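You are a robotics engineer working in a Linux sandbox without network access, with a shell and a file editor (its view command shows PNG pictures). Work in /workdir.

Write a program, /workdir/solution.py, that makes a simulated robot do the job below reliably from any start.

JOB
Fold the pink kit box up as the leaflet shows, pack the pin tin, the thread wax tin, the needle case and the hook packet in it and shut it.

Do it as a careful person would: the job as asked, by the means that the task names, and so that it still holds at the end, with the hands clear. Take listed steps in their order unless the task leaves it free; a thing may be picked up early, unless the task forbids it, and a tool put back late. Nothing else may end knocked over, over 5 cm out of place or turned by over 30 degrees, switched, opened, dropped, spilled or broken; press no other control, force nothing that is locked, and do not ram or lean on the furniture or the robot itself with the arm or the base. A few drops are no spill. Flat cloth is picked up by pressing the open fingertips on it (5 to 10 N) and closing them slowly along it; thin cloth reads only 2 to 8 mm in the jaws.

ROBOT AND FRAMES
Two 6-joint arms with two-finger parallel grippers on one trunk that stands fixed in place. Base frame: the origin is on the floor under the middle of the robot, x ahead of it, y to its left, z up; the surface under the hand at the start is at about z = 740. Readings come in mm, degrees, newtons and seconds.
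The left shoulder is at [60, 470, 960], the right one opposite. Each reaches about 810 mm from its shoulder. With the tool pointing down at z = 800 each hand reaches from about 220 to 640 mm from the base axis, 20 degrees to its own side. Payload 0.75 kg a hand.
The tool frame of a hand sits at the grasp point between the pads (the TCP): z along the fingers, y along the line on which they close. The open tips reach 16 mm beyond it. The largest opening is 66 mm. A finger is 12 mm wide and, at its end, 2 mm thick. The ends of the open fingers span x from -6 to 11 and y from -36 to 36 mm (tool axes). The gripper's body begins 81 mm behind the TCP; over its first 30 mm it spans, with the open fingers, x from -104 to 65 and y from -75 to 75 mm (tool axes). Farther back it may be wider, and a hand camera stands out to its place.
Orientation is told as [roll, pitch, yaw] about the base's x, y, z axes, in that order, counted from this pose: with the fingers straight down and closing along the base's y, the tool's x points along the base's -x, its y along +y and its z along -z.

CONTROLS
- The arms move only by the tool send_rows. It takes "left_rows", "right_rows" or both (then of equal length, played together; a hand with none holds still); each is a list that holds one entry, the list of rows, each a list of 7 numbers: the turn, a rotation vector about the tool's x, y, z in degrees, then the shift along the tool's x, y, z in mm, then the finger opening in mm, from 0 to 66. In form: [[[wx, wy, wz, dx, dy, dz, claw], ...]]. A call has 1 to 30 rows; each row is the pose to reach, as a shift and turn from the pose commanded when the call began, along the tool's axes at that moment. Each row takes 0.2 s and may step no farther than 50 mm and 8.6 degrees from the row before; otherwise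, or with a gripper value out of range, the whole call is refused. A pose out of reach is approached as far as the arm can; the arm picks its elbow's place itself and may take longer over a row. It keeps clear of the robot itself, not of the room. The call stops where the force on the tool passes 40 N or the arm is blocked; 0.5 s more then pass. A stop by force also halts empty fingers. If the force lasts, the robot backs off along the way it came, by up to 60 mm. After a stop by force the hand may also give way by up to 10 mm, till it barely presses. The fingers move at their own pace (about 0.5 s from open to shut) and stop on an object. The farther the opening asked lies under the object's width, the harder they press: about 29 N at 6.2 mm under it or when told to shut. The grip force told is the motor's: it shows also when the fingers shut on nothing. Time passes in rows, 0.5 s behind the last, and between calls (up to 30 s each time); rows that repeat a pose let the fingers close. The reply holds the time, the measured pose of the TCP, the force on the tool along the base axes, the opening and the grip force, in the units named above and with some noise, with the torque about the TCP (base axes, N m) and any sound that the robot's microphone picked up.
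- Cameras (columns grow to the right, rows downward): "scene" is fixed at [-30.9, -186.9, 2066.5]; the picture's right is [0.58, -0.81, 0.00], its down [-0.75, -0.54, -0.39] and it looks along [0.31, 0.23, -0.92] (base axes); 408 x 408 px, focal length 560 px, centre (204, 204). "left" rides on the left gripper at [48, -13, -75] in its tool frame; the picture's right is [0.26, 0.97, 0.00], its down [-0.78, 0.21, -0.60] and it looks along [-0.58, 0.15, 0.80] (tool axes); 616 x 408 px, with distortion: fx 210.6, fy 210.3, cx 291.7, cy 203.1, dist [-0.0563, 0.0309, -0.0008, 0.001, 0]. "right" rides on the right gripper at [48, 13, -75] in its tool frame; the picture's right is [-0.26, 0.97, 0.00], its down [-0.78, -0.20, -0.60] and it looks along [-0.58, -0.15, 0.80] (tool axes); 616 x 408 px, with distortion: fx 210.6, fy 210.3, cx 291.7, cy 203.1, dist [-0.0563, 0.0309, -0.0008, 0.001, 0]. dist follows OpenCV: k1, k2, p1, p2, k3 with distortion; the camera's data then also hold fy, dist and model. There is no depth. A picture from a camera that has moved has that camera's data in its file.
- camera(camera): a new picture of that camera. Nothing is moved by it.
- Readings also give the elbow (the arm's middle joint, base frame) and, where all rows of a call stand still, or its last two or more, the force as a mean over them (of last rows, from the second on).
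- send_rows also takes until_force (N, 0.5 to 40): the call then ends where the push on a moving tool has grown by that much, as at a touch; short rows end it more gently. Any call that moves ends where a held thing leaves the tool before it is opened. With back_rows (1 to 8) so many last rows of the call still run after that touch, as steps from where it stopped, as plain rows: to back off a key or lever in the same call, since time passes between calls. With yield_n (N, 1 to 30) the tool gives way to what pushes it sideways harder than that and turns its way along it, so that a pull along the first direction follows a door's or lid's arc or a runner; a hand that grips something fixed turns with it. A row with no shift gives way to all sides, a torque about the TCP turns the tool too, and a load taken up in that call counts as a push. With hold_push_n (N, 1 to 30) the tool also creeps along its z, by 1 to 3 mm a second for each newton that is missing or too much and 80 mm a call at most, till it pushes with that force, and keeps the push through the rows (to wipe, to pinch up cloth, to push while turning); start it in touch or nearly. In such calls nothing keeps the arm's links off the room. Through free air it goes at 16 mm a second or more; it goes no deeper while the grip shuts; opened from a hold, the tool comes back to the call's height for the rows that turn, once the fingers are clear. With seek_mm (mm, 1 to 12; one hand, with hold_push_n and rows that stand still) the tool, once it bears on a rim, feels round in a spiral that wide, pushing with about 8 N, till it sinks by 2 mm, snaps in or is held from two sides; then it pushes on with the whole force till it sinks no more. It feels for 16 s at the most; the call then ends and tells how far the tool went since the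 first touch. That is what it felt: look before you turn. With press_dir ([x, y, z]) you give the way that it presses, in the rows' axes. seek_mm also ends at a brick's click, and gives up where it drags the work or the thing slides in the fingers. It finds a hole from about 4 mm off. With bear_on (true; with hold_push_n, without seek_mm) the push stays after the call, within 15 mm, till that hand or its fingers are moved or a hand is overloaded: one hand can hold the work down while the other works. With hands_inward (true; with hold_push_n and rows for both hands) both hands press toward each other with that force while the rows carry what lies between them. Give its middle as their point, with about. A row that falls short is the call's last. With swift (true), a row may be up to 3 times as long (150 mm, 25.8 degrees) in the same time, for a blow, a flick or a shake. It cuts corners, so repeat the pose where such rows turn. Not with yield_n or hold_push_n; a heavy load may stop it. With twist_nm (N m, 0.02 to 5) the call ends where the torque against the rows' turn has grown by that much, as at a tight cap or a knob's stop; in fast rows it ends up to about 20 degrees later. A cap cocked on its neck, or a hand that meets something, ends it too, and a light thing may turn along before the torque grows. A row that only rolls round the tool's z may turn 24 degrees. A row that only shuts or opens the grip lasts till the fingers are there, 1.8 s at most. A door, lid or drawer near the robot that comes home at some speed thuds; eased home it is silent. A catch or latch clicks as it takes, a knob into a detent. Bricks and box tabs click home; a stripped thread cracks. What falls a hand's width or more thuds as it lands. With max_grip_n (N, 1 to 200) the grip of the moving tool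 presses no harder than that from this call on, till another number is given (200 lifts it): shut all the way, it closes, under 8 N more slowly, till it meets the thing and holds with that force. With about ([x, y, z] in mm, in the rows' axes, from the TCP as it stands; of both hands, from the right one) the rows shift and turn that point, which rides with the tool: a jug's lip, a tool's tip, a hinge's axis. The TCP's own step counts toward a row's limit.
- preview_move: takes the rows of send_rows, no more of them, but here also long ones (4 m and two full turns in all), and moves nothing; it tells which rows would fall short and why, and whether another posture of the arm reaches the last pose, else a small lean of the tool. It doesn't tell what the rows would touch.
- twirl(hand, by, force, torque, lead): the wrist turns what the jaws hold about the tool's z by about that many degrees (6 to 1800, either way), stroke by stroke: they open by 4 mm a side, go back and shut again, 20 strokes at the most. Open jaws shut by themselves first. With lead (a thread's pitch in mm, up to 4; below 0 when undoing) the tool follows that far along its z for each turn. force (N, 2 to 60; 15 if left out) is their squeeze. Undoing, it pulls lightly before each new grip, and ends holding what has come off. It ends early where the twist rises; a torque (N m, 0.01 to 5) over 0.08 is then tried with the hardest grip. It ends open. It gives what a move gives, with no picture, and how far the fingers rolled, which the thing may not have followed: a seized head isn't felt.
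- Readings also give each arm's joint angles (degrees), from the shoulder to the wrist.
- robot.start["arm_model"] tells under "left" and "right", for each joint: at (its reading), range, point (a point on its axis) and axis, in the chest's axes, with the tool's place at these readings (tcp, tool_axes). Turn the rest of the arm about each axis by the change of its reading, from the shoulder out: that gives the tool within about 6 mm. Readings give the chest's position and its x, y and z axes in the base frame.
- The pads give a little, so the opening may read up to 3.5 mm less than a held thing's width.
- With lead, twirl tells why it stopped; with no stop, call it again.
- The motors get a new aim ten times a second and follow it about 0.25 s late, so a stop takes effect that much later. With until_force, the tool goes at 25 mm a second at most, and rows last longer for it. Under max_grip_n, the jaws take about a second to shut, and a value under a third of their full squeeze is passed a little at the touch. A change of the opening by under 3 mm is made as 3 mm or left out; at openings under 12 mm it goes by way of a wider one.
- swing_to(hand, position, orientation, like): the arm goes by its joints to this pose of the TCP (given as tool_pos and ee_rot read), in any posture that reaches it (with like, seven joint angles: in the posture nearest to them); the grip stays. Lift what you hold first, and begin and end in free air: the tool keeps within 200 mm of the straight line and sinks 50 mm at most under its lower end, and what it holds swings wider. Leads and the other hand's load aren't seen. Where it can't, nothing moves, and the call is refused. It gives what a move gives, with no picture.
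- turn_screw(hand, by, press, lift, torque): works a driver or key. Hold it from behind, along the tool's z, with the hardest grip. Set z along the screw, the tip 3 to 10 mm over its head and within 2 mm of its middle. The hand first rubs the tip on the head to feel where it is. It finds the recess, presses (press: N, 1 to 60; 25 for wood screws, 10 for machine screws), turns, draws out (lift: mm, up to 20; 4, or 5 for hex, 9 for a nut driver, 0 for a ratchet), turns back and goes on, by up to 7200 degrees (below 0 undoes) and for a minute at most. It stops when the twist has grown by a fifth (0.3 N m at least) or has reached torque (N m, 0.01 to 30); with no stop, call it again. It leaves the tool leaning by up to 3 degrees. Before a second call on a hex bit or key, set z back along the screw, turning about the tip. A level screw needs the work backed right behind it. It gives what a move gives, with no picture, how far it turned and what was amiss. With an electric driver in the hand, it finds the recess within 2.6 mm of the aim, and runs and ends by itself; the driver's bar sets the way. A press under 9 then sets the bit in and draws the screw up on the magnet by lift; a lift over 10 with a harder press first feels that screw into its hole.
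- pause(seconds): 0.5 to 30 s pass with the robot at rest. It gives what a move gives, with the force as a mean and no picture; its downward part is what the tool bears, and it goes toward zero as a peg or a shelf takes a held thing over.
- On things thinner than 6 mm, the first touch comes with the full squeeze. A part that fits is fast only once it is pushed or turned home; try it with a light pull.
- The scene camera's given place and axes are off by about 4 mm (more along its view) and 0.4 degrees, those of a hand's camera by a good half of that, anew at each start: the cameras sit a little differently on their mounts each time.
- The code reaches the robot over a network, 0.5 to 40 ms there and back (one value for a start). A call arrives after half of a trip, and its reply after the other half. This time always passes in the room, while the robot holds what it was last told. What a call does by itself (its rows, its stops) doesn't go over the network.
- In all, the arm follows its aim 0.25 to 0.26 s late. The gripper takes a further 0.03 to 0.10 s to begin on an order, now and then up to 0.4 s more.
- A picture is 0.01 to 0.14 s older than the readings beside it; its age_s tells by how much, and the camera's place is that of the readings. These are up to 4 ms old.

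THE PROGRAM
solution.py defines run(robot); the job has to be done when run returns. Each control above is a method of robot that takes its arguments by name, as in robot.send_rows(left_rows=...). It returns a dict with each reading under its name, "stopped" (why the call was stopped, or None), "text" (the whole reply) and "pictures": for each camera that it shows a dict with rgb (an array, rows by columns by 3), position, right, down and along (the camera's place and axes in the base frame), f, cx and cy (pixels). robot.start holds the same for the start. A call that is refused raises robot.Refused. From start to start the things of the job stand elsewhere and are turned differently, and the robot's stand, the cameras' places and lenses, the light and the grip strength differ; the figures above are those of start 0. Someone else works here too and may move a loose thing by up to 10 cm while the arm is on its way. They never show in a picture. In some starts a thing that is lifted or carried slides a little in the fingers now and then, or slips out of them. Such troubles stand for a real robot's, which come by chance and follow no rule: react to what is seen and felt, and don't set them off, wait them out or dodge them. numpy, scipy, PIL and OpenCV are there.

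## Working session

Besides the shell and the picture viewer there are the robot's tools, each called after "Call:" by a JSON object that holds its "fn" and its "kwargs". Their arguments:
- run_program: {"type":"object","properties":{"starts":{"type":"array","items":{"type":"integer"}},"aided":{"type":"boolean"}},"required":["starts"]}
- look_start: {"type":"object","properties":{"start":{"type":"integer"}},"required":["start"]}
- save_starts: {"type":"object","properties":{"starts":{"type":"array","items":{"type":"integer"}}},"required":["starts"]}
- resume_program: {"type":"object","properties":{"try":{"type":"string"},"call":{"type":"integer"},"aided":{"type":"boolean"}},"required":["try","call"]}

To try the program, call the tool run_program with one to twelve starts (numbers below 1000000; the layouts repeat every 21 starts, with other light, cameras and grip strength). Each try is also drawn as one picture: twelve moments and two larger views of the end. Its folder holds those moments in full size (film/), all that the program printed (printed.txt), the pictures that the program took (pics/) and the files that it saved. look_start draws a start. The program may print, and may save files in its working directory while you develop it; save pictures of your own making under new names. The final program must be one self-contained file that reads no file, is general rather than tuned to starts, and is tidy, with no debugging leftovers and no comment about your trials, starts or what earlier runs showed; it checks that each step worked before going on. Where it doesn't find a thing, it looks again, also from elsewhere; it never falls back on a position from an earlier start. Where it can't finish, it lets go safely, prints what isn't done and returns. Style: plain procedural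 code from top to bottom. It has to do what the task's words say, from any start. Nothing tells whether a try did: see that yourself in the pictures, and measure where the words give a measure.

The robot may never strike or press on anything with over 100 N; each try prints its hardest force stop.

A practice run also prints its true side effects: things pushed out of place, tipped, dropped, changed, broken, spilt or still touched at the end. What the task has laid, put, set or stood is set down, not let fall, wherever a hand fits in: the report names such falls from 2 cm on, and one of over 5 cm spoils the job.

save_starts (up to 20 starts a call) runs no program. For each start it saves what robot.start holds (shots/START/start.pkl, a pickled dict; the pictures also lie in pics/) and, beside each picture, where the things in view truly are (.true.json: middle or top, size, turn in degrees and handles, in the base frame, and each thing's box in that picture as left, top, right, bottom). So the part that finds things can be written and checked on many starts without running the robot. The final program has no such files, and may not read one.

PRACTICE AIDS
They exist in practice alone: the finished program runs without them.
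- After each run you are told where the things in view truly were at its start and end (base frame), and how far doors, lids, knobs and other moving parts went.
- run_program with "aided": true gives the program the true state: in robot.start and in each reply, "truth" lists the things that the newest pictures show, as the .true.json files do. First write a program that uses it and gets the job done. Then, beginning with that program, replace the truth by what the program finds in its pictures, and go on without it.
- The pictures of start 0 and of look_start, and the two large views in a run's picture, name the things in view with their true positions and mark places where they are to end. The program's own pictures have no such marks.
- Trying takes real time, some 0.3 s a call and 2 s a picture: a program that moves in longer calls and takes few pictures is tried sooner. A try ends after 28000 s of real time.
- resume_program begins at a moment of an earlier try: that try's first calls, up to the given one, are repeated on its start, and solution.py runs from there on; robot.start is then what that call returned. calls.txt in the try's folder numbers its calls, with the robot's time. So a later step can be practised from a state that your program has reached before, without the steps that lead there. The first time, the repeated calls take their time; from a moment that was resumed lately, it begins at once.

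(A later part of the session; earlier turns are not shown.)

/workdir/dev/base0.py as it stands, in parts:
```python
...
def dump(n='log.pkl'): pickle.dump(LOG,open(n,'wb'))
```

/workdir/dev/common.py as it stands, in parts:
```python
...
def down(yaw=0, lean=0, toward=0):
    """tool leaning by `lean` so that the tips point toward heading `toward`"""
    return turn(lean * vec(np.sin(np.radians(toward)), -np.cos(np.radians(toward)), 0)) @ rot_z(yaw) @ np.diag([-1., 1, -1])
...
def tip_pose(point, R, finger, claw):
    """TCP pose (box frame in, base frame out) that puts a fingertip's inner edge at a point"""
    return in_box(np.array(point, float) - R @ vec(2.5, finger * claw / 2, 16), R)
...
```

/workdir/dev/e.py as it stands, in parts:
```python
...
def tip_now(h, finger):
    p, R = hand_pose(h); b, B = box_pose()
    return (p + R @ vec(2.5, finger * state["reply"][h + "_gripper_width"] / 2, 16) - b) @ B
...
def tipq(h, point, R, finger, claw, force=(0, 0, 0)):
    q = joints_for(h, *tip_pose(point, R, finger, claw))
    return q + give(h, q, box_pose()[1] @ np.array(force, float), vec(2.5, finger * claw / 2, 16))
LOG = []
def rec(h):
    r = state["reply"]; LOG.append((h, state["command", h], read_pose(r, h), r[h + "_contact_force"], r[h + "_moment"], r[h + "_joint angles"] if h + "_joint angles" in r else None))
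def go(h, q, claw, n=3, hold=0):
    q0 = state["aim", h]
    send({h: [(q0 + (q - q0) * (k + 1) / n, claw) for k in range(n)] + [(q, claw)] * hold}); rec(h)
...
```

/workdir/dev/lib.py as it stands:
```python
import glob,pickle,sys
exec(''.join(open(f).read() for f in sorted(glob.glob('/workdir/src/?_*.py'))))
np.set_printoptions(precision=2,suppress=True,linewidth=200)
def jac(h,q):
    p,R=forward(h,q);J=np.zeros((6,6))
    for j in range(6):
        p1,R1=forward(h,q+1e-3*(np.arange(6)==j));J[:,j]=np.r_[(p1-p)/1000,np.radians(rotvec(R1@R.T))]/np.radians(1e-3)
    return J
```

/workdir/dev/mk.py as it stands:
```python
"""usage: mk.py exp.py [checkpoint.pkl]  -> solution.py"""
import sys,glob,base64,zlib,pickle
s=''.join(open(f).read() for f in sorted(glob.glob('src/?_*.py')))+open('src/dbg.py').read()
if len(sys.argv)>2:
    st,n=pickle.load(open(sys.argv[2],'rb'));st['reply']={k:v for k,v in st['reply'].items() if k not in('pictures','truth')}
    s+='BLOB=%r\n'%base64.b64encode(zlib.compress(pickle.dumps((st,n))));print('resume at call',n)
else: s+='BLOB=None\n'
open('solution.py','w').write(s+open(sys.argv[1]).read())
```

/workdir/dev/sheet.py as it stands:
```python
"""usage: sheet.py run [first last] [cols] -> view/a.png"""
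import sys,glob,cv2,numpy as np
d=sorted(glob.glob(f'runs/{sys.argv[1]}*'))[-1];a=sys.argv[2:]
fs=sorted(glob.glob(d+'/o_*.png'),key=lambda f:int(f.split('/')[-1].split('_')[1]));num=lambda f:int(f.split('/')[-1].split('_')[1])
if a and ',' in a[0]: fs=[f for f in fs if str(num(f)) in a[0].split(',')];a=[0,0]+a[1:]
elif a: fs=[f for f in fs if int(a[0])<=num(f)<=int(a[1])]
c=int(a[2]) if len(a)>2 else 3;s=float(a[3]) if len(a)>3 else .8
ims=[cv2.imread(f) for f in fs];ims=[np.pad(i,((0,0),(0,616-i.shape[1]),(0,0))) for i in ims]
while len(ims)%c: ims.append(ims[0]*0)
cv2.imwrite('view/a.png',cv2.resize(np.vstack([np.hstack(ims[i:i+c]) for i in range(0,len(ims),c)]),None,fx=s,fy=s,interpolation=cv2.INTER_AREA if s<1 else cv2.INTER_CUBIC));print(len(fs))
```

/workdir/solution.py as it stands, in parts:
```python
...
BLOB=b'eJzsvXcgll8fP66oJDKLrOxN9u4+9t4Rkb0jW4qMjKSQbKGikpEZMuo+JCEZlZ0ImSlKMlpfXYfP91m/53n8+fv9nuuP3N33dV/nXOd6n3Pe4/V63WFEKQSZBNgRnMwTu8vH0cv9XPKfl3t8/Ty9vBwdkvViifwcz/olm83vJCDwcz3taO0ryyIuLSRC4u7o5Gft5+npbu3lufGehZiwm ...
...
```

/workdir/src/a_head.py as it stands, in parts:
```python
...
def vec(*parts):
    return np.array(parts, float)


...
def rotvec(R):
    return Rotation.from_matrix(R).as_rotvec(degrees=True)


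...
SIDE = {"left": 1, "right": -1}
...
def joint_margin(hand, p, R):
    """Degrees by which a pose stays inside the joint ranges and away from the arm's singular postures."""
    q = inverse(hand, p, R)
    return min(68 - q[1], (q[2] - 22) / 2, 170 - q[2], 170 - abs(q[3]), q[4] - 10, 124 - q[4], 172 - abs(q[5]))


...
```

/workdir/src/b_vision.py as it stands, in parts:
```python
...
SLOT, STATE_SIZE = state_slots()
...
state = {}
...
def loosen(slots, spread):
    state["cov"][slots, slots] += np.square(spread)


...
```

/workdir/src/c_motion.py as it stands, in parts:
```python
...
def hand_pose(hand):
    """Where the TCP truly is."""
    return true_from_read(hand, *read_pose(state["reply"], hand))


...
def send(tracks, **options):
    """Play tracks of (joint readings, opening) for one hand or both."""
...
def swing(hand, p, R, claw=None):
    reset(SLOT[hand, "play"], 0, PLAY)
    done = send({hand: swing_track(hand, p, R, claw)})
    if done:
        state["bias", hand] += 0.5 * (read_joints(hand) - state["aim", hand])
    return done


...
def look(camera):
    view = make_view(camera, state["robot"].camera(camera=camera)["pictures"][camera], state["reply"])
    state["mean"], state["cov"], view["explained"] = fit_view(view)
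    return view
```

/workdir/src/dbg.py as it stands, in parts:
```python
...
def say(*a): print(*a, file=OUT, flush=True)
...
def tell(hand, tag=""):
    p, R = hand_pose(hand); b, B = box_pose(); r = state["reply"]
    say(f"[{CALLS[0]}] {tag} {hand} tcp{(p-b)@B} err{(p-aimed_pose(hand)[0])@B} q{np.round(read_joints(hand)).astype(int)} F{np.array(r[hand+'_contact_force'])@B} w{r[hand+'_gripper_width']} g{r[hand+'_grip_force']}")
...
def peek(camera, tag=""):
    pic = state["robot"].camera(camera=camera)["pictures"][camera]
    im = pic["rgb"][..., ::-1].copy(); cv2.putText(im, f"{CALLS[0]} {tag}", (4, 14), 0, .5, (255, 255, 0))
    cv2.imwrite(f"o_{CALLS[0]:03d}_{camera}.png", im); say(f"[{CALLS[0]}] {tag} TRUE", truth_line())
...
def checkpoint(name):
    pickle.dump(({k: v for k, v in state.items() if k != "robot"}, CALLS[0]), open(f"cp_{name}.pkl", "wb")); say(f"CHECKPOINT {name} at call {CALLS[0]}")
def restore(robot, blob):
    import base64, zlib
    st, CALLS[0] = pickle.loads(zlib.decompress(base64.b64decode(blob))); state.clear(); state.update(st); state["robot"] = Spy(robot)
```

View /workdir/view/a.png

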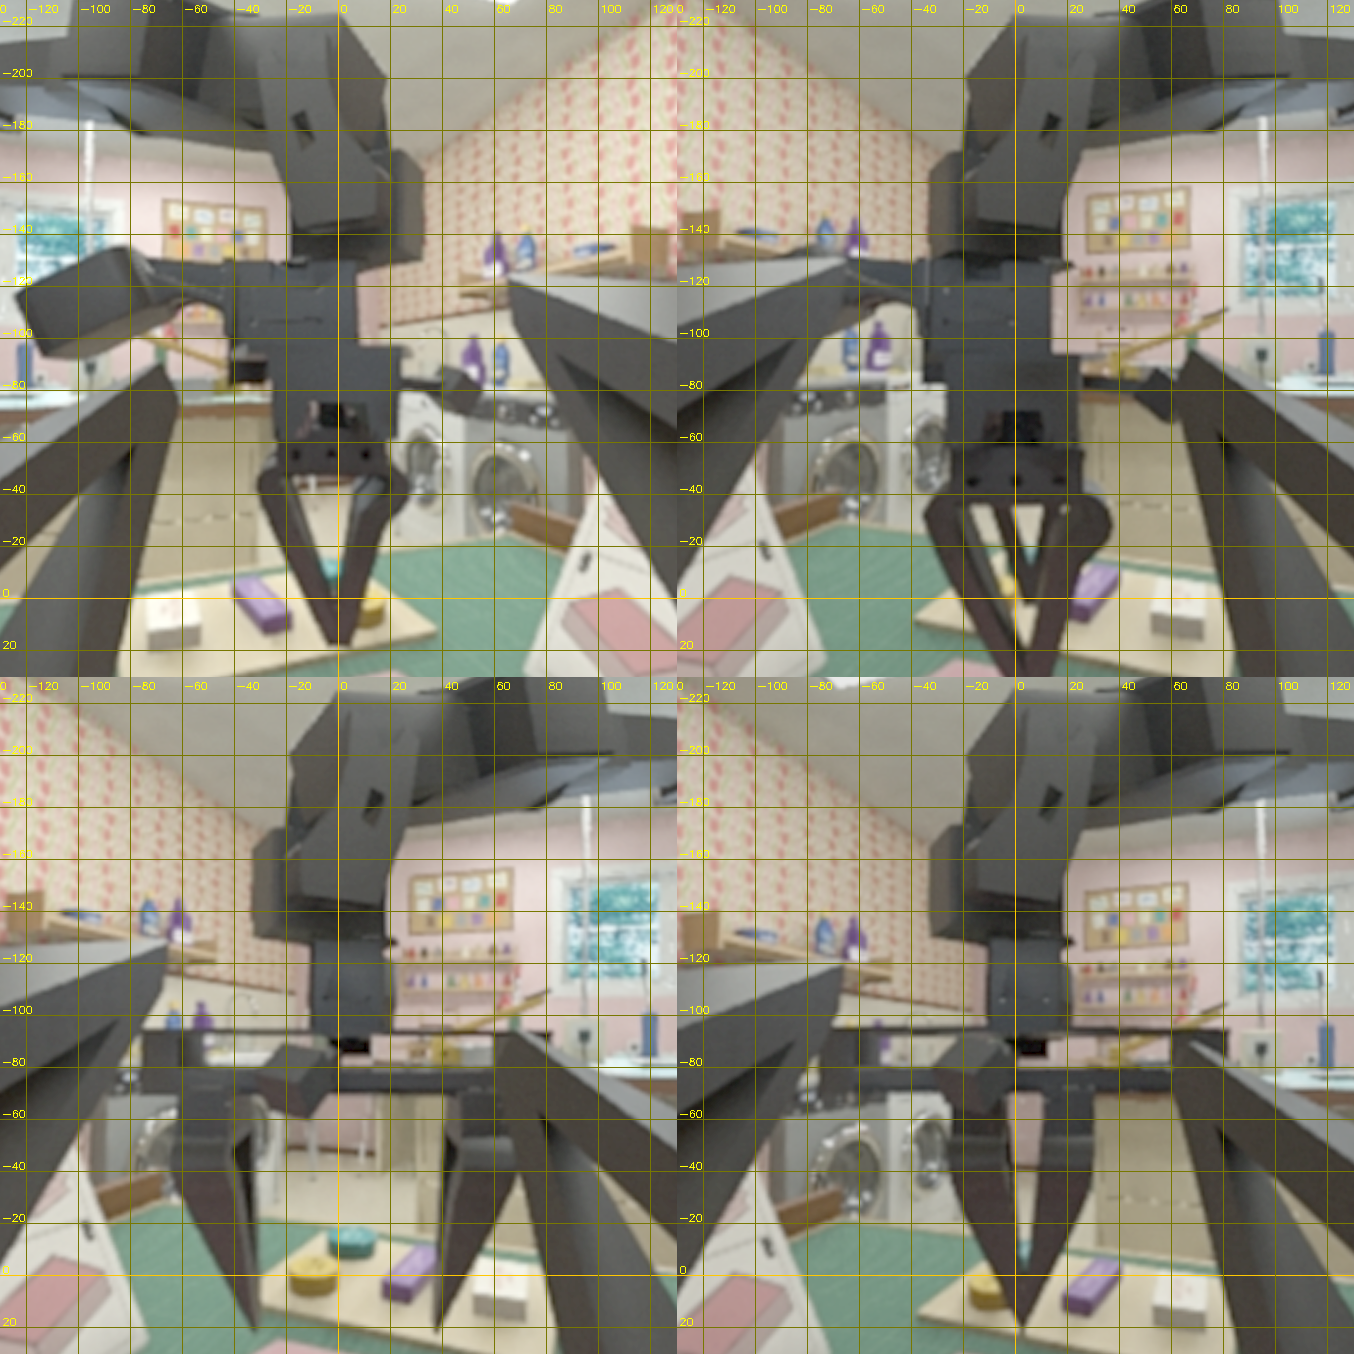

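```bash
cd /workdir; cat >> dev/common.py <<'E'
def balls(h, p, R, w):
    L = [(x, s * (w / 2 + y), z, r) for s in (-1, 1) for x, y, z, r in ((0, 2, 12, 5), (0, 5, 0, 9), (6, 9, -15, 11), (-6, 9, -15, 11), (14, 15, -40, 16), (-14, 15, -40, 16), (8, 15, -60, 18), (-8, 15, -60, 18))]
    L += [(x, y, -82, 20) for x in (-10, 10) for y in (-62, -35, 0, 35, 62)]
    L += [(-12, 0, -113, 33), (-80, 0, -115, 30), (-100, 0, -112, 31), (-55, 0, -120, 16), (50, -13 * SIDE[h], -79, 18), (0, 0, -150, 38), (0, 0, -195, 40)]
    L = np.array(L, float); return L[:, :3] @ R.T + p, L[:, 3]
def gap(l, wl, r, wr):
    (a, ra), (b, rb) = balls("left", *l, wl), balls("right", *r, wr)
    return (np.linalg.norm(a[:, None] - b, axis=2) - ra[:, None] - rb).min()
E
cat > /tmp/t.py <<'E'
exec(open('/workdir/dev/lib.py').read());exec(open('/workdir/dev/common.py').read())
st,n=pickle.load(open('runs/008_start9/cp_cal.pkl','rb'));state.update(st)
for H in ((10,10),(0,20),(-20,30)):
 for RL in (down(-55,35,-55),down(125,35,-55),down(35,35,-55),down(-145,35,-55),down(-55,30,-70)):
  for RR in (down(90,4,0),down(-90,4,0),down(-90,20,80),down(90,20,80)):
    f = 1 if RR[0, 1] < 0 else -1
    l=tip_pose((*H,6),RL,0,66);g=[gap(l,66,tip_pose(P,RR,f,30),30) for P in ((-146,-15,0),(-96,-15,46))]
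    if min(g)>5:print(H,rotvec(RL),rotvec(RR),np.array(g),joint_margin('left',*l).round(),joint_margin('right',*tip_pose((-146,-15,0),RR,f,30)).round())
print(gap(tip_pose((10,10,6),down(-55,35,-55),0,66),66,tip_pose((-150,-10,10),down(90,4,0),1,30),30))
E
python3 /tmp/t.py
```

```text
(10, 10) [140.13 -72.94  44.18] [-117.97 -117.97  -24.1 ] [18.1   6.38] -3.0 11.0
(10, 10) [-48.85 154.92 -48.85] [-117.97 -117.97  -24.1 ] [26.44 10.4 ] 12.0 11.0
(10, 10) [-48.85 154.92 -48.85] [-115.13  115.13   16.47] [22.31  6.57] 12.0 11.0
(0, 20) [ 68.11 130.84 -21.48] [-117.97 -117.97  -24.1 ] [16.79  8.08] 11.0 11.0
(0, 20) [140.13 -72.94  44.18] [-117.97 -117.97  -24.1 ] [17.21 10.71] -3.0 11.0
(0, 20) [140.13 -72.94  44.18] [-115.13  115.13   16.47] [22.9  6.5] -3.0 11.0
(0, 20) [-48.85 154.92 -48.85] [-117.97 -117.97  -24.1 ] [33.54 20.82] 11.0 11.0
(0, 20) [-48.85 154.92 -48.85] [-115.13  115.13   16.47] [29.31 16.84] 11.0 11.0
(0, 20) [ 71.79 137.91 -28.14] [-117.97 -117.97  -24.1 ] [27.12 10.63] 12.0 11.0
(0, 20) [ 71.79 137.91 -28.14] [-115.13  115.13   16.47] [22.41  7.2 ] 12.0 11.0
(-20, 30) [ 68.11 130.84 -21.48] [-117.97 -117.97  -24.1 ] [ 7.98 15.61] 7.0 11.0
(-20, 30) [ 68.11 130.84 -21.48] [-115.13  115.13   16.47] [18.29 12.06] 7.0 11.0
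(-20, 30) [140.13 -72.94  44.18] [-117.97 -117.97  -24.1 ] [10.18 20.52] -6.0 11.0
(-20, 30) [140.13 -72.94  44.18] [-115.13  115.13   16.47] [19.32 15.77] -6.0 11.0
(-20, 30) [-48.85 154.92 -48.85] [125.24 125.24   4.37] [5.46 6.61] 7.0 20.0
(-20, 30) [-48.85 154.92 -48.85] [-117.97 -117.97  -24.1 ] [23.63 24.57] 7.0 11.0
(-20, 30) [-48.85 154.92 -48.85] [-115.13  115.13   16.47] [29.8 21.1] 7.0 11.0
(-20, 30) [ 71.79 137.91 -28.14] [-117.97 -117.97  -24.1 ] [17.97 15.6 ] 16.0 11.0
(-20, 30) [ 71.79 137.91 -28.14] [-115.13  115.13   16.47] [26.12 11.51] 16.0 11.0
-14.59912049717284
```

```bash
cd /workdir; cat dev/common.py > dev/e.py; cat >> dev/e.py <<'E'
def run(robot):
    restore(robot, BLOB)
    RL = down(-145, 33, -60); RR = down(-90, 4, 0); H = (0, 15)
    swing(h := "left", *tip_pose((*H, 60), RL, 0, 0), 0)
    go(h, tipq(h, (*H, 10), RL, 0, 0), 0, 5); tell(h); say(tip_now(h, 0))
    go(h, tipq(h, (*H, 6), RL, 0, 0, (0, 0, -6)), 0, 4, 2); tell(h); say(tip_now(h, 0))
    go(h, tipq(h, (*H, 6), RL, 0, 0, (0, 0, -13)), 0, 4, 2); tell(h); say(tip_now(h, 0))
    h = "right"; f = 1 if RR[0, 1] < 0 else -1; Y = 0
    swing(h, vec(300, -250, 900), RR, 30)
    swing(h, *tip_pose((-152, Y, 50), RR, f, 30), 30); look(h)
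    go(h, tipq(h, (-152, Y, 6), RR, f, 30), 30, 5); look(h)
    go(h, tipq(h, (-150, Y, 0), RR, f, 30, (0, 0, -3)), 30, 3, 2); tell(h); say(tip_now(h, f))
    go(h, tipq(h, (-144, Y, 0), RR, f, 30, (4, 0, -4)), 30, 3, 2); tell(h); say(tip_now(h, f))
    checkpoint("edge")
    q0, l0 = state["aim", h], state["aim", "left"]
    q1, l1 = tipq(h, (-144, Y, 0), RR, f, 30, (15, 0, -5)), tipq("left", (*H, 6), RL, 0, 0, (-6, 0, -13))
    send({h: [(q0 + (q1 - q0) * k / 3, 30) for k in (1, 2, 3, 3)], "left": [(l0 + (l1 - l0) * k / 3, 0) for k in (1, 2, 3, 3)]}); rec(h); rec("left")
    tell(h); tell("left"); say(tip_now(h, f)); peek(h)
    for group in ((3, 8, 14, 21, 28, 35, 42), (50, 60), (75, 90)):
        T = []
        for a in group:
            c, s = np.cos(np.radians(a)), np.sin(np.radians(a)); t = min(a / 5, 4)
            T.append((tipq(h, (-96.4 - 48 * c, Y, 48 * s), RR, f, 30, (15 * c + t * s, 0, -15 * s * (a < 55) + t * c)), 30))
        send({h: T}); rec(h); tell(h, str(a)); say(tip_now(h, f)); peek(h)
    peek("scene")
    pickle.dump(LOG, open("log.pkl", "wb"))
E
python3 dev/mk.py dev/e.py runs/008_start9/cp_cal.pkl
```

```text
resume at call 25
```

Call:
{"fn": "resume_program", "kwargs": {"try": "008_start9", "call": 25, "aided": true}}

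```text
start 9: the program ran to its end; ended at 73 s after 20 calls; force stops 3, the hardest at 40 N; side effects: kitbox is still touched; picture: runs/014_start9/film.png
truly, at the start (base frame, mm): pink kit box middle [448.0, -71.0, 741.0], turned 0.0 degrees; pin tin middle [528.0, 374.0, 757.0], turned -88.0 degrees; pink kit box inside top [448.0, -69.0, 743.0], turned 0.0 degrees; thread wax tin middle [532.0, 294.0, 757.0], turned -88.0 degrees; needle case middle [455.0, 331.0, 757.0], turned -84.0 degrees; hook packet middle [382.0, 328.0, 757.0], turned -93.0 degrees; notions board middle [460.0, 331.0, 744.0], turned -88.0 degrees; pink kit box left side middle [328.0, -71.0, 741.0], turned to 0.0 degrees (shut 90.0, open 0.0); pink kit box left back ear middle [328.0, 25.0, 741.0], turned to 0.0 degrees (shut 90.0, open 0.0); pink kit box lid flap middle [449.0, 201.0, 741.0], turned to 0.0 degrees (shut 90.0, open 0.0); pink kit box left lid wing middle [339.0, 119.0, 741.0], turned to 0.0 degrees (shut 90.0, open 0.0); pink kit box left front ear middle [328.0, -168.0, 741.0], turned to -0.0 degrees (shut 90.0, open 0.0); pink kit box back wall middle [449.0, 25.0, 741.0], turned to -0.0 degrees (shut 90.0, open 0.0); pink kit box lid middle [449.0, 115.0, 741.0], turned to 0.0 degrees (shut 90.0, open 0.0); pink kit box front wall middle [448.0, -167.0, 741.0], turned to -0.0 degrees (shut 90.0, open 0.0); pink kit box wall top middle [448.0, -194.0, 741.0], turned to -0.0 degrees (shut 90.0, open 0.0)
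truly, at the end (base frame, mm): pink kit box middle [452.0, -67.0, 741.0], turned -1.0 degrees; pin tin middle [528.0, 374.0, 757.0], turned -88.0 degrees; pink kit box inside top [452.0, -65.0, 743.0], turned -1.0 degrees; thread wax tin middle [532.0, 294.0, 757.0], turned -88.0 degrees; needle case middle [455.0, 331.0, 757.0], turned -84.0 degrees; hook packet middle [382.0, 328.0, 757.0], turned -93.0 degrees; pink kit box left side middle [331.0, -65.0, 742.0], turned to 0.0 degrees (shut 90.0, open 0.0); pink kit box back wall middle [453.0, 29.0, 741.0], turned to 0.0 degrees (shut 90.0, open 0.0); pink kit box left front ear middle [330.0, -163.0, 742.0], turned to 0.0 degrees (shut 90.0, open 0.0); pink kit box front wall middle [450.0, -163.0, 742.0], turned to 0.0 degrees (shut 90.0, open 0.0); pink kit box left back ear middle [332.0, 30.0, 742.0], turned to 0.0 degrees (shut 90.0, open 0.0); pink kit box right side middle [572.0, -69.0, 742.0], turned to 0.0 degrees (shut 90.0, open 0.0); pink kit box wall top middle [450.0, -190.0, 742.0], turned to -0.0 degrees (shut 90.0, open 0.0); pink kit box right back ear middle [573.0, 27.0, 742.0], turned to 0.0 degrees (shut 90.0, open 0.0); pink kit box lid middle [454.0, 119.0, 742.0], turned to 0.0 degrees (shut 90.0, open 0.0); pink kit box inner wall middle [450.0, -217.0, 742.0], turned to -0.0 degrees (shut 90.0, open 0.0)
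truly, parts that move: pink kit box left side turns from 90 (shut) to 0 (open) degrees: 0 at the start, 0 to 0 on the way, 0 at the end; pink kit box left back ear turns from 90 (shut) to 0 (open) degrees: 0 at the start, 0 to 0 on the way, 0 at the end; pink kit box lid flap turns from 90 (shut) to 0 (open) degrees: 0 at the start, 0 to 0 on the way, 0 at the end; pink kit box left lid wing turns from 90 (shut) to 0 (open) degrees: 0 at the start, 0 to 0 on the way, 0 at the end; pink kit box left front ear turns from 90 (shut) to 0 (open) degrees: -0 at the start, -0 to -0 on the way, 0 at the end; pink kit box back wall turns from 90 (shut) to 0 (open) degrees: -0 at the start, -0 to -0 on the way, 0 at the end; pink kit box lid turns from 90 (shut) to 0 (open) degrees: 0 at the start, 0 to 0 on the way, 0 at the end; pink kit box front wall turns from 90 (shut) to 0 (open) degrees: -0 at the start, -0 to -0 on the way, 0 at the end
```

```bash
cd /workdir; cut -c1-220 runs/014_start9/dbg.txt; python3 dev/sheet.py 014 30 60 4 0.6
```

```text
[27]  left tcp[-5.5 22.8 20.7] err[ 1.   1.7 -2.8] q[ 53  55  66   6  26 -97] F[-6.7  9.3  5.5] w0.0 g25.2
[ 1.  16.9  7.1]
[28]  left tcp[-6.4 22.5 18.6] err[ 5.1 -5.  15.3] q[ 53  55  67   7  25 -98] F[ 1.1 -1.2 12.8] w0.0 g25.5
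[ 0.  16.5  5. ]
[29]  left tcp[-6.4 22.6 18.4] err[ 11.4 -12.9  33.7] q[ 53  55  67   6  25 -98] F[ 5.9 -6.5 19.3] w0.0 g25.0
[ 0.1 16.6  4.9]
  [31] stopped in row 7 (right hand): the force on the tool passed its limit at 40 N (the readings are from after the stop) (hand on the other arm); the commanded pose is now the measured one
[32] look right 105/105 EST [439.9 -72.9  -0.6]   TRUE [449.0, -70.0, 741.0] 0.0 t0 
  [33] stopped in row 5 (right hand): the force on the tool passed its limit at 40 N (the readings are from after the stop) (hand on the other arm); the commanded pose is now the measured one
[34] look right 0/0 EST [439.9 -72.9  -0.6]   TRUE [453.0, -67.0, 741.0] 0.0 t0 
[35]  right tcp[-128.3    5.9   45.8] err[ 9.1 10.7 32.7] q[ 60  35  93  -4  43 153] F[ -6.8 -12.   32.3] w30.5 g1.3
[-142.     9.3   28.6]
  [36] stopped in row 3 (right hand): the force on the tool passed its limit at 40 N (the readings are from after the stop) (hand on the other arm); the commanded pose is now the measured one
[36]  right tcp[-126.5    7.3   43.7] err[-0.  0.  0.] q[ 60  36  92  -5  43 152] F[ 2.8  4.6 -1.8] w30.8 g2.7
[-140.3   10.4   26.4]
CHECKPOINT edge at call 36
[37]  right tcp[-119.5    7.9   39.6] err[-17.8  22.1  22. ] q[ 60  37  92  -7  42 152] F[-26.  -11.   23.5] w30.0 g0.0
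[37]  left tcp[ 2.8 29.  17.9] err[36.3 -0.2 37.9] q[  53   55   67    3   23 -114] F[ 21.5 -14.2  -1.8] w0.0 g25.2
[-132.4   10.3   21.9]
[38]  TRUE [457.0, -64.0, 741.0] 0.0 t0 
[39] 42 right tcp[-119.1   -0.4   50. ] err[-27.   16.    4.2] q[ 59  36  90  -6  47 149] F[-19.3   2.8   0.5] w30.0 g0.3
[-132.6    1.    32.6]
[40]  TRUE [457.0, -65.0, 741.0] 0.0 t0 
  [41] right hand out of reach, approached as far as the arm can: row 2 (row 2: the arm would meet the other arm; short by 26.0 mm and 2.0 degrees)
[41] 60 right tcp[-90.5 -12.7  58.1] err[-8.2 -3.6 -8.7] q[ 56  36  89  -7  48 151] F[-2.  -4.8  0.5] w30.0 g0.1
[-103.6  -10.    40.5]
[42]  TRUE [454.0, -66.0, 741.0] -1.0 t0 
  [43] right hand out of reach, approached as far as the arm can: row 1 (row 1: the arm would meet the other arm; short by 14.0 mm and 2.0 degrees)
[43] 90 right tcp[-89.3 -13.8  57.9] err[-15.5  -8.1  -9.1] q[ 56  36  89  -7  48 151] F[-2.1 -3.8  0.5] w30.0 g0.0
[-102.4  -11.    40.4]
[44]  TRUE [452.0, -67.0, 741.0] -1.0 t0 
[45]  TRUE [452.0, -67.0, 741.0] -1.0 t0 
7
```

```bash
cd /workdir; cat > /tmp/t.py <<'E'
exec(open('/workdir/dev/lib.py').read());exec(open('/workdir/dev/common.py').read())
st,n=pickle.load(open('runs/014_start9/cp_edge.pkl','rb'));state.update(st)
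l,r=hand_pose('left'),hand_pose('right')
(a,ra),(b,rb)=balls('left',*l,0),balls('right',*r,30)
G=np.linalg.norm(a[:,None]-b,axis=2)-ra[:,None]-rb
for k in np.argsort(G.ravel())[:4]:
    i,j=np.unravel_index(k,G.shape);print(G[i,j],(a[i]-l[0])@l[1],(b[j]-r[0])@r[1])
print(l,r)
E
python3 /tmp/t.py; python3 -c "
import cv2,glob,numpy as np
fs=sorted(glob.glob('runs/014_start9/film/*'));print(fs)
im=cv2.imread(fs[-4]);print(im.shape)
cv2.imwrite('view/a.png',np.hstack([cv2.resize(im,(816,816*im.shape[0]//im.shape[1])),cv2.resize(cv2.imread('runs/014_start9/o_038_right.png'),(816,816*im.shape[0]//im.shape[1]))]))"
```

```text
-21.333244847078408 [ -80.    0. -115.] [ 50.  13. -79.]
-18.708017471818835 [-100.    0. -112.] [ 50.  13. -79.]
-9.423666452432656 [-100.    0. -112.] [ 14.  30. -40.]
-8.333747273898247 [ -80.    0. -115.] [ 14.  30. -40.]
(array([440.25, -45.77, 758.48]), array([[ 0.94,  0.19,  0.29],
       [ 0.32, -0.83, -0.45],
       [ 0.16,  0.52, -0.84]])) (array([313.45, -64.28, 783.65]), array([[-0.01,  1.  ,  0.1 ],
       [ 1.  ,  0.  ,  0.05],
       [ 0.05,  0.1 , -0.99]]))
['runs/014_start9/film/00_48s.png', 'runs/014_start9/film/01_48s.png', 'runs/014_start9/film/02_48s.png', 'runs/014_start9/film/03_53s.png', 'runs/014_start9/film/04_62s.png', 'runs/014_start9/film/05_62s.png', 'runs/014_start9/film/06_67s.png', 'runs/014_start9/film/07_67s.png', 'runs/014_start9/film/08_73s.png', 'runs/014_start9/film/09_73s.png', 'runs/014_start9/film/10_73s.png', 'runs/014_start9/film/11_73s.png']
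(400, 640, 3)
```

View /workdir/view/a.png

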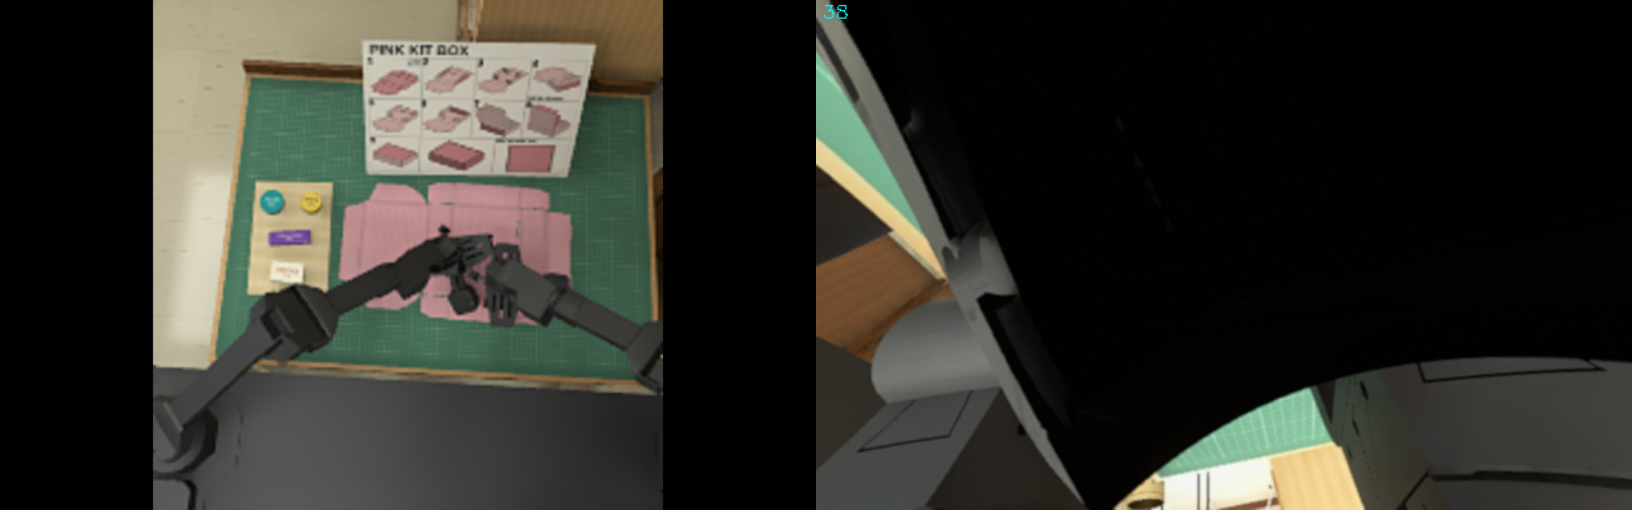

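```bash
cd /workdir; sed -i 's/RL = down(-145, 33, -60)/RL = down(35, 33, -60)/' dev/e.py; python3 dev/mk.py dev/e.py runs/008_start9/cp_cal.pkl
```

```text
resume at call 25
```

Call:
{"fn": "resume_program", "kwargs": {"try": "008_start9", "call": 25, "aided": true}}

```text
start 9: the program ran to its end; ended at 72 s after 20 calls; force stops 0; side effects: kitbox is still touched; picture: runs/015_start9/film.png
truly, at the start (base frame, mm): pink kit box middle [448.0, -71.0, 741.0], turned 0.0 degrees; pin tin middle [528.0, 374.0, 757.0], turned -88.0 degrees; pink kit box inside top [448.0, -69.0, 743.0], turned 0.0 degrees; thread wax tin middle [532.0, 294.0, 757.0], turned -88.0 degrees; needle case middle [455.0, 331.0, 757.0], turned -84.0 degrees; hook packet middle [382.0, 328.0, 757.0], turned -93.0 degrees; notions board middle [460.0, 331.0, 744.0], turned -88.0 degrees; pink kit box left side middle [328.0, -71.0, 741.0], turned to 0.0 degrees (shut 90.0, open 0.0); pink kit box left back ear middle [328.0, 25.0, 741.0], turned to 0.0 degrees (shut 90.0, open 0.0); pink kit box lid flap middle [449.0, 201.0, 741.0], turned to 0.0 degrees (shut 90.0, open 0.0); pink kit box left lid wing middle [339.0, 119.0, 741.0], turned to 0.0 degrees (shut 90.0, open 0.0); pink kit box left front ear middle [328.0, -168.0, 741.0], turned to -0.0 degrees (shut 90.0, open 0.0); pink kit box back wall middle [449.0, 25.0, 741.0], turned to -0.0 degrees (shut 90.0, open 0.0); pink kit box lid middle [449.0, 115.0, 741.0], turned to 0.0 degrees (shut 90.0, open 0.0); pink kit box front wall middle [448.0, -167.0, 741.0], turned to -0.0 degrees (shut 90.0, open 0.0); pink kit box wall top middle [448.0, -194.0, 741.0], turned to -0.0 degrees (shut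 90.0, open 0.0)
truly, at the end (base frame, mm): pink kit box middle [453.0, -70.0, 741.0], turned 1.0 degrees; pin tin middle [528.0, 374.0, 757.0], turned -88.0 degrees; pink kit box inside top [453.0, -68.0, 743.0], turned 1.0 degrees; thread wax tin middle [532.0, 294.0, 757.0], turned -88.0 degrees; needle case middle [455.0, 331.0, 757.0], turned -84.0 degrees; hook packet middle [382.0, 328.0, 757.0], turned -93.0 degrees; pink kit box back wall middle [452.0, 26.0, 742.0], turned to 0.0 degrees (shut 90.0, open 0.0); pink kit box left side middle [333.0, -71.0, 742.0], turned to 0.3 degrees (shut 90.0, open 0.0); pink kit box left front ear middle [334.0, -168.0, 742.0], turned to 0.0 degrees (shut 90.0, open 0.0); pink kit box front wall middle [454.0, -165.0, 742.0], turned to 0.1 degrees (shut 90.0, open 0.0); pink kit box left back ear middle [332.0, 24.0, 742.0], turned to 0.0 degrees (shut 90.0, open 0.0); pink kit box right side middle [574.0, -68.0, 742.0], turned to 0.0 degrees (shut 90.0, open 0.0); pink kit box right back ear middle [573.0, 27.0, 742.0], turned to 0.0 degrees (shut 90.0, open 0.0); pink kit box wall top middle [455.0, -193.0, 742.0], turned to -0.0 degrees (shut 90.0, open 0.0); pink kit box lid middle [452.0, 117.0, 742.0], turned to -0.0 degrees (shut 90.0, open 0.0); pink kit box inner wall middle [455.0, -220.0, 742.0], turned to -0.0 degrees (shut 90.0, open 0.0)
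truly, parts that move: pink kit box left side turns from 90 (shut) to 0 (open) degrees: 0 at the start, 0 to 0.3 on the way, 0.3 at the end; pink kit box left back ear turns from 90 (shut) to 0 (open) degrees: 0 at the start, 0 to 0 on the way, 0 at the end; pink kit box lid flap turns from 90 (shut) to 0 (open) degrees: 0 at the start, 0 to 0 on the way, 0 at the end; pink kit box left lid wing turns from 90 (shut) to 0 (open) degrees: 0 at the start, 0 to 0 on the way, 0 at the end; pink kit box left front ear turns from 90 (shut) to 0 (open) degrees: -0 at the start, -0 to -0 on the way, 0 at the end; pink kit box back wall turns from 90 (shut) to 0 (open) degrees: -0 at the start, -0 to -0 on the way, 0 at the end; pink kit box lid turns from 90 (shut) to 0 (open) degrees: 0 at the start, 0 to 0 on the way, -0 at the end; pink kit box front wall turns from 90 (shut) to 0 (open) degrees: -0 at the start, -0 to 0.1 on the way, 0.1 at the end
```

```bash
cd /workdir; cut -c1-220 runs/015_start9/dbg.txt; python3 dev/sheet.py 015 30 60 4 0.6
```

```text
[27]  left tcp[-0.1 25.4 21.9] err[ 2.2  1.5 -1.4] q[53 55 66  8 25 81] F[-4.   5.6  5.2] w0.0 g25.2
[ 2.2 16.5  8.6]
[28]  left tcp[-1.2 26.  18.3] err[ 6.2 -4.4 15.3] q[53 55 66  8 25 80] F[-3.   4.3 13.3] w0.0 g25.5
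[ 1.1 17.1  4.9]
[29]  left tcp[-1.2 25.9 18.1] err[ 12.5 -12.4  33.6] q[53 56 66  7 25 81] F[ 6.4 -6.5 19.1] w0.0 g25.5
[ 1.1 17.1  4.7]
[32] look right 362/366 EST [439.5 -73.1  -0.6]   TRUE [448.0, -71.0, 741.0] 0.0 t0 
[34] look right 370/371 EST [439.1 -73.5  -0.7]   TRUE [448.0, -71.0, 741.0] 0.0 t0 
[35]  right tcp[-137.3   -2.8   18.3] err[0.2 1.9 5.1] q[ 61  39  93  -5  43 153] F[-4.5 -5.2 12.6] w29.7 g0.2
[-151.    -0.6    1.3]
[36]  right tcp[-130.3   -2.5   18.3] err[-6.6  4.9  4.7] q[ 60  39  92  -5  44 153] F[-11.2  -9.9  10.8] w29.7 g0.1
[-144.1   -0.3    1.3]
CHECKPOINT edge at call 36
[37]  right tcp[-123.9   -3.5   19.2] err[-22.2  10.7   1.6] q[ 60  39  92  -6  43 153] F[-21.7  -8.6   1.2] w32.5 g8.3
[37]  left tcp[-0.6 27.2 18.1] err[28.8 -4.7 38.4] q[53 55 67  8 25 80] F[ 7.7  0.6 19.6] w0.0 g25.1
[-138.8   -1.2    1.9]
[38]  TRUE [453.0, -70.0, 741.0] 0.0 t0 
[39] 42 right tcp[-94.3 -16.2  41.5] err[-2.1  0.1 -4.4] q[ 56  38  90  -8  47 151] F[-0.6 -1.4 -6. ] w30.0 g0.0
[-107.6  -14.    24. ]
[40]  TRUE [454.0, -70.0, 741.0] 1.0 t0 
[41] 60 right tcp[-83.9  -7.7  61.8] err[-1.6  1.5 -4.8] q[ 56  37  87  -7  50 150] F[ 1.9  2.  -6.1] w30.0 g0.1
[-97.1  -5.1  44.3]
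[42]  TRUE [454.0, -70.0, 741.0] 1.0 t0 
[43] 90 right tcp[-75.   -4.4  66.2] err[-1.2  1.3 -0.8] q[ 54  38  83  -5  52 147] F[ -8.4 -11.    1.2] w30.0 g0.0
[-88.7  -1.8  49. ]
[44]  TRUE [453.0, -70.0, 741.0] 1.0 t0 
[45]  TRUE [453.0, -70.0, 741.0] 1.0 t0 
7
```

```bash
cd /workdir; cat dev/common.py > dev/e.py; cat >> dev/e.py <<'E'
def run(robot):
    restore(robot, BLOB)
    RL = down(-60, 30, -60); H = (0, 30)
    swing(h := "left", *tip_pose((*H, 60), RL, 0, 0), 0)
    go(h, tipq(h, (*H, 10), RL, 0, 0), 0, 5)
    go(h, tipq(h, (*H, 5), RL, 0, 0, (0, 0, -6)), 0, 4, 2)
    go(h, tipq(h, (*H, 5), RL, 0, 0, (0, -2, -13)), 0, 4, 2); tell(h); say(tip_now(h, 0))
    checkpoint("hold")
    h = "right"; W = 66; X = 0; E = -171
    for lean in (15, 30, 45, 55):
        RR = down(0, lean, 90); f = -1
        say("LEAN", lean, joint_margin(h, *tip_pose((X, E - 8, 0), RR, f, W)))
        swing(h, *tip_pose((X, E - 12, 50), RR, f, W), W); loosen(SLOT["box"], [5, 5, 0, 0, 0, 2]); look(h)
        go(h, tipq(h, (X, E - 10, 7), RR, f, W), W, 5); look(h)
        go(h, tipq(h, (X, E - 8, 2), RR, f, W, (0, 0, -4)), W, 3, 2); tell(h); say(tip_now(h, f))
        go(h, tipq(h, (X, E, 2), RR, f, W, (0, 4, -6)), W, 3, 2); tell(h); say(tip_now(h, f))
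        go(h, tipq(h, (X, E, 2), RR, f, W, (0, 12, -6)), W, 3, 2); tell(h); say(tip_now(h, f)); peek(h)
        for group in ((3, 6, 10), (15, 20, 25)):
            T = []
            for a in group:
                c, s = np.cos(np.radians(a)), np.sin(np.radians(a)); t = 1
                T.append((tipq(h, (X, -71.6 - 99.4 * c, 2 + 99.4 * s), RR, f, W, (0, 9 * c + t * s, -9 * s + t * c)), W))
            send({h: T}); rec(h); tell(h, str(a)); say(tip_now(h, f)); peek(h)
        go(h, tipq(h, (X, E - 15, 40), RR, f, W), W, 3); peek(h)
    pickle.dump(LOG, open("log.pkl", "wb"))
E
python3 dev/mk.py dev/e.py runs/008_start9/cp_cal.pkl
```

```text
resume at call 25
```

Call:
{"fn": "resume_program", "kwargs": {"try": "008_start9", "call": 25, "aided": true}}

```text
start 9: the program ran to its end; ended at 102 s after 60 calls; force stops 0; side effects: kitbox is still touched; picture: runs/016_start9/film.png
truly, at the start (base frame, mm): pink kit box middle [448.0, -71.0, 741.0], turned 0.0 degrees; pin tin middle [528.0, 374.0, 757.0], turned -88.0 degrees; pink kit box inside top [448.0, -69.0, 743.0], turned 0.0 degrees; thread wax tin middle [532.0, 294.0, 757.0], turned -88.0 degrees; needle case middle [455.0, 331.0, 757.0], turned -84.0 degrees; hook packet middle [382.0, 328.0, 757.0], turned -93.0 degrees; notions board middle [460.0, 331.0, 744.0], turned -88.0 degrees; pink kit box left side middle [328.0, -71.0, 741.0], turned to 0.0 degrees (shut 90.0, open 0.0); pink kit box left back ear middle [328.0, 25.0, 741.0], turned to 0.0 degrees (shut 90.0, open 0.0); pink kit box lid flap middle [449.0, 201.0, 741.0], turned to 0.0 degrees (shut 90.0, open 0.0); pink kit box left lid wing middle [339.0, 119.0, 741.0], turned to 0.0 degrees (shut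 90.0, open 0.0); pink kit box left front ear middle [328.0, -168.0, 741.0], turned to -0.0 degrees (shut 90.0, open 0.0); pink kit box back wall middle [449.0, 25.0, 741.0], turned to -0.0 degrees (shut 90.0, open 0.0); pink kit box lid middle [449.0, 115.0, 741.0], turned to 0.0 degrees (shut 90.0, open 0.0); pink kit box front wall middle [448.0, -167.0, 741.0], turned to -0.0 degrees (shut 90.0, open 0.0); pink kit box wall top middle [448.0, -194.0, 741.0], turned to -0.0 degrees (shut 90.0, open 0.0)
truly, at the end (base frame, mm): pink kit box middle [449.0, -71.0, 741.0], turned 0.0 degrees; pin tin middle [528.0, 374.0, 757.0], turned -88.0 degrees; pink kit box inside top [449.0, -69.0, 743.0], turned 0.0 degrees; thread wax tin middle [532.0, 294.0, 757.0], turned -88.0 degrees; needle case middle [455.0, 331.0, 757.0], turned -84.0 degrees; hook packet middle [382.0, 328.0, 757.0], turned -93.0 degrees; pink kit box back wall middle [449.0, 25.0, 742.0], turned to 0.0 degrees (shut 90.0, open 0.0); pink kit box inner wall middle [448.0, -220.0, 751.0], turned to 0.7 degrees (shut 90.0, open 0.0); pink kit box wall top middle [449.0, -194.0, 746.0], turned to 4.9 degrees (shut 90.0, open 0.0); pink kit box front wall middle [449.0, -167.0, 744.0], turned to 5.1 degrees (shut 90.0, open 0.0); pink kit box left side middle [328.0, -71.0, 742.0], turned to 0.0 degrees (shut 90.0, open 0.0); pink kit box right side middle [569.0, -71.0, 742.0], turned to 0.0 degrees (shut 90.0, open 0.0); pink kit box left back ear middle [328.0, 24.0, 742.0], turned to 0.0 degrees (shut 90.0, open 0.0); pink kit box right back ear middle [569.0, 24.0, 742.0], turned to 0.0 degrees (shut 90.0, open 0.0); pink kit box lid middle [449.0, 115.0, 742.0], turned to -0.0 degrees (shut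 90.0, open 0.0); pink kit box right front ear middle [569.0, -169.0, 742.0], turned to 0.0 degrees (shut 90.0, open 0.0)
truly, parts that move: pink kit box left side turns from 90 (shut) to 0 (open) degrees: 0 at the start, 0 to 0 on the way, 0 at the end; pink kit box left back ear turns from 90 (shut) to 0 (open) degrees: 0 at the start, 0 to 0 on the way, 0 at the end; pink kit box lid flap turns from 90 (shut) to 0 (open) degrees: 0 at the start, 0 to 0 on the way, 0 at the end; pink kit box left lid wing turns from 90 (shut) to 0 (open) degrees: 0 at the start, 0 to 0 on the way, 0 at the end; pink kit box left front ear turns from 90 (shut) to 0 (open) degrees: -0 at the start, -0 to -0 on the way, 0 at the end; pink kit box back wall turns from 90 (shut) to 0 (open) degrees: -0 at the start, -0 to -0 on the way, 0 at the end; pink kit box lid turns from 90 (shut) to 0 (open) degrees: 0 at the start, 0 to 0 on the way, -0 at the end; pink kit box front wall turns from 90 (shut) to 0 (open) degrees: -0 at the start, -0 to 21.3 on the way, 5.1 at the end
```

```bash
cd /workdir; cut -c1-220 runs/016_start9/dbg.txt; python3 dev/sheet.py 016 30 160 6 0.4
```

```text
[29]  left tcp[-1.5 37.  22.6] err[14.6 -8.1 33.9] q[ 52  54  67   7  29 -14] F[-1.6  5.3 21.2] w0.0 g25.5
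[ 1.4 32.   7.5]
CHECKPOINT hold at call 29
LEAN 15 28.82203703152208
[31] look right 409/466 EST [438.3 -73.7  -0.6]   TRUE [449.0, -71.0, 741.0] 0.0 t0 
[33] look right 492/554 EST [437.5 -74.5  -0.5]   TRUE [449.0, -71.0, 741.0] 0.0 t0 
[34]  right tcp[  -1.2 -149.7   24.7] err[-0.8  3.2  3.5] q[ 28  34 102  22  35  11] F[-1.3 -3.  14.1] w66.1 g0.0
[  -3.8 -177.5    0.7]
[35]  right tcp[   0.2 -145.2   24.9] err[ 3.6 -6.4  4. ] q[ 28  35 101  22  36  13] F[ -9.8 -14.6  14.4] w66.1 g0.3
[  -3.3 -172.9    0.9]
[36]  right tcp[   0.1 -142.1   25.7] err[  6.8 -17.2   0.6] q[ 29  35 101  22  36  13] F[ -4.4 -19.3   0.1] w66.1 g0.3
[  -3.3 -169.8    1.7]
[37]  TRUE [449.0, -71.0, 741.0] 0.0 t0 
[38] 10 right tcp[   0.  -141.5   37.7] err[  2.1 -15.6  -9.6] q[ 29  33 101  21  38  14] F[ -2.5 -14.   -6.6] w66.1 g0.2
[  -3.3 -169.3   13.8]
[39]  TRUE [449.0, -71.0, 741.0] 0.0 t0 front=3 rim=5 inner=4
[40] 25 right tcp[  -0.2 -130.7   65.1] err[  3.6 -11.2  -3.8] q[30 30 99 19 41 18] F[ -1.1 -11.1  -3.6] w66.1 g0.0
[  -3.4 -158.4   41.1]
[41]  TRUE [449.0, -71.0, 741.0] 0.0 t0 front=8 rim=19 inner=15
[43]  TRUE [449.0, -71.0, 741.0] 0.0 t0 rim=4 inner=-1
LEAN 30 28.21458092081302
[45] look right 509/515 EST [439.6 -73.8  -0.2]   TRUE [449.0, -71.0, 741.0] 0.0 t0 rim=4 inner=-1
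[47] look right 472/480 EST [440.3 -73.6  -0.2]   TRUE [449.0, -71.0, 741.0] 0.0 t0 rim=4 inner=-1
[48]  right tcp[   0.8 -157.8   31.2] err[1.1 2.2 3.7] q[ 20  34 107  48  36 -18] F[-12.3  -5.2  10.5] w65.8 g0.1
[  -1.9 -178.3    0.9]
[49]  right tcp[   2.2 -152.    31.3] err[ 5.9 -5.7  4.2] q[ 21  34 106  48  35 -16] F[-10.6 -11.9  12. ] w66.1 g0.1
[  -1.  -172.6    0.9]
[50]  right tcp[   1.4 -148.3   33. ] err[  9.3 -14.8   1.8] q[ 22  34 106  48  36 -17] F[  3.7 -16.4   0.5] w66.1 g0.1
[  -1.3 -168.7    2.5]
[51]  TRUE [449.0, -71.0, 741.0] 0.0 t0 rim=4 inner=-1
[52] 10 right tcp[  -2.  -138.7   50.3] err[ 0.6 -4.4 -3.5] q[ 23  32 106  47  37 -14] F[ 1.7 -3.2 -6.7] w66.1 g0.2
[  -4.8 -158.9   19.6]
[53]  TRUE [449.0, -71.0, 741.0] 0.0 t0 front=9 rim=11 inner=6
[54] 25 right tcp[  -4.7 -129.8   70.6] err[-0.6 -1.9 -4.7] q[ 24  29 105  45  39  -9] F[-0.3 -0.8 -9.2] w66.1 g0.1
[  -7.7 -150.1   40. ]
[55]  TRUE [449.0, -71.0, 741.0] 0.0 t0 front=21 rim=13 inner=7
[57]  TRUE [449.0, -71.0, 741.0] 0.0 t0 front=4 rim=5
LEAN 45 31.56039896944889
[59] look right 198/264 EST [440.8 -69.9  -0.6]   TRUE [449.0, -71.0, 741.0] 0.0 t0 front=4 rim=5
[61] look right 177/243 EST [441.1 -69.8  -0.6]   TRUE [449.0, -71.0, 741.0] 0.0 t0 front=4 rim=5
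[62]  right tcp[   1.6 -166.9   36.1] err[1.9 1.6 4.5] q[ 14  36 110  70  43 -42] F[-6.4 -5.3 11.2] w65.8 g0.1
[  -1.  -178.8    1.5]
[63]  right tcp[   2.9 -163.1   36.1] err[ 6.5 -7.7  5. ] q[ 15  36 110  71  43 -42] F[ -8.9 -13.7  15.1] w65.8 g0.1
[  -0.2 -174.7    1.5]
[64]  right tcp[  -7.4 -142.4   38.7] err[0.3 1.  3.1] q[ 17  36 110  72  43 -41] F[-4.6 -3.2 -1.9] w66.1 g0.0
[ -10.4 -153.8    3.8]
[65]  TRUE [449.0, -71.0, 741.0] 0.0 t0 front=8 rim=6 inner=1
[66] 10 right tcp[  -5.6 -143.9   54.4] err[-3.   0.1 -3.8] q[ 17  34 110  70  44 -38] F[ 9.5  2.5 -9.2] w66.1 g0.0
[  -8.6 -155.2   19.5]
[67]  TRUE [449.0, -71.0, 741.0] 0.0 t0 front=13 rim=8 inner=3
[68] 25 right tcp[  -6.8 -139.8   73.9] err[-2.8 -2.  -5.6] q[ 18  31 110  67  45 -33] F[-0.7  0.1 -9.7] w66.1 g0.0
[ -10.2 -151.4   39.2]
[69]  TRUE [449.0, -71.0, 741.0] 0.0 t0 front=21 rim=11 inner=5
[71]  TRUE [449.0, -71.0, 741.0] 0.0 t0 front=5 rim=5 inner=1
LEAN 55 28.130417352750555
[73] look right 204/245 EST [440.5 -72.   -0.5]   TRUE [449.0, -71.0, 741.0] 0.0 t0 front=5 rim=5 inner=1
[75] look right 176/223 EST [440.2 -72.7  -0.5]   TRUE [449.0, -71.0, 741.0] 0.0 t0 front=5 rim=5 inner=1
[76]  right tcp[   2. -172.   37.] err[2.4 2.6 4. ] q[ 10  40 111  78  52 -54] F[-9.2 -4.6  9.7] w65.5 g0.0
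[  -0.5 -177.8    1. ]
[77]  right tcp[   3.7 -168.7   37.4] err[ 7.3 -6.9  5. ] q[ 10  40 111  79  51 -53] F[ -6.5 -12.4  12.8] w65.5 g0.2
[   0.7 -174.4    1.4]
[78]  right tcp[  -5.8 -148.9   41. ] err[1.7 1.8 4.6] q[ 13  40 111  80  52 -53] F[-6.5 -1.8  1.2] w66.1 g0.1
[  -8.8 -154.1    4.7]
[79]  TRUE [449.0, -71.0, 741.0] 0.0 t0 front=6 rim=5 inner=1
[80] 10 right tcp[  -5.1 -150.5   57.4] err[-2.8  0.7 -2.1] q[ 13  37 112  79  53 -51] F[10.2  2.2 -9.3] w66.1 g0.0
[  -7.9 -155.4   21. ]
[81]  TRUE [449.0, -71.0, 741.0] 0.0 t0 front=12 rim=7 inner=2
[82] 25 right tcp[  -5.6 -145.2   76.4] err[-1.8 -0.4 -4.3] q[ 14  34 112  77  52 -47] F[ 10.6   1.6 -10.7] w66.1 g0.1
[  -8.5 -150.8   40.2]
[83]  TRUE [449.0, -71.0, 741.0] 0.0 t0 front=21 rim=10 inner=5
[85]  TRUE [449.0, -71.0, 741.0] 0.0 t0 front=5 rim=5 inner=1
24
```

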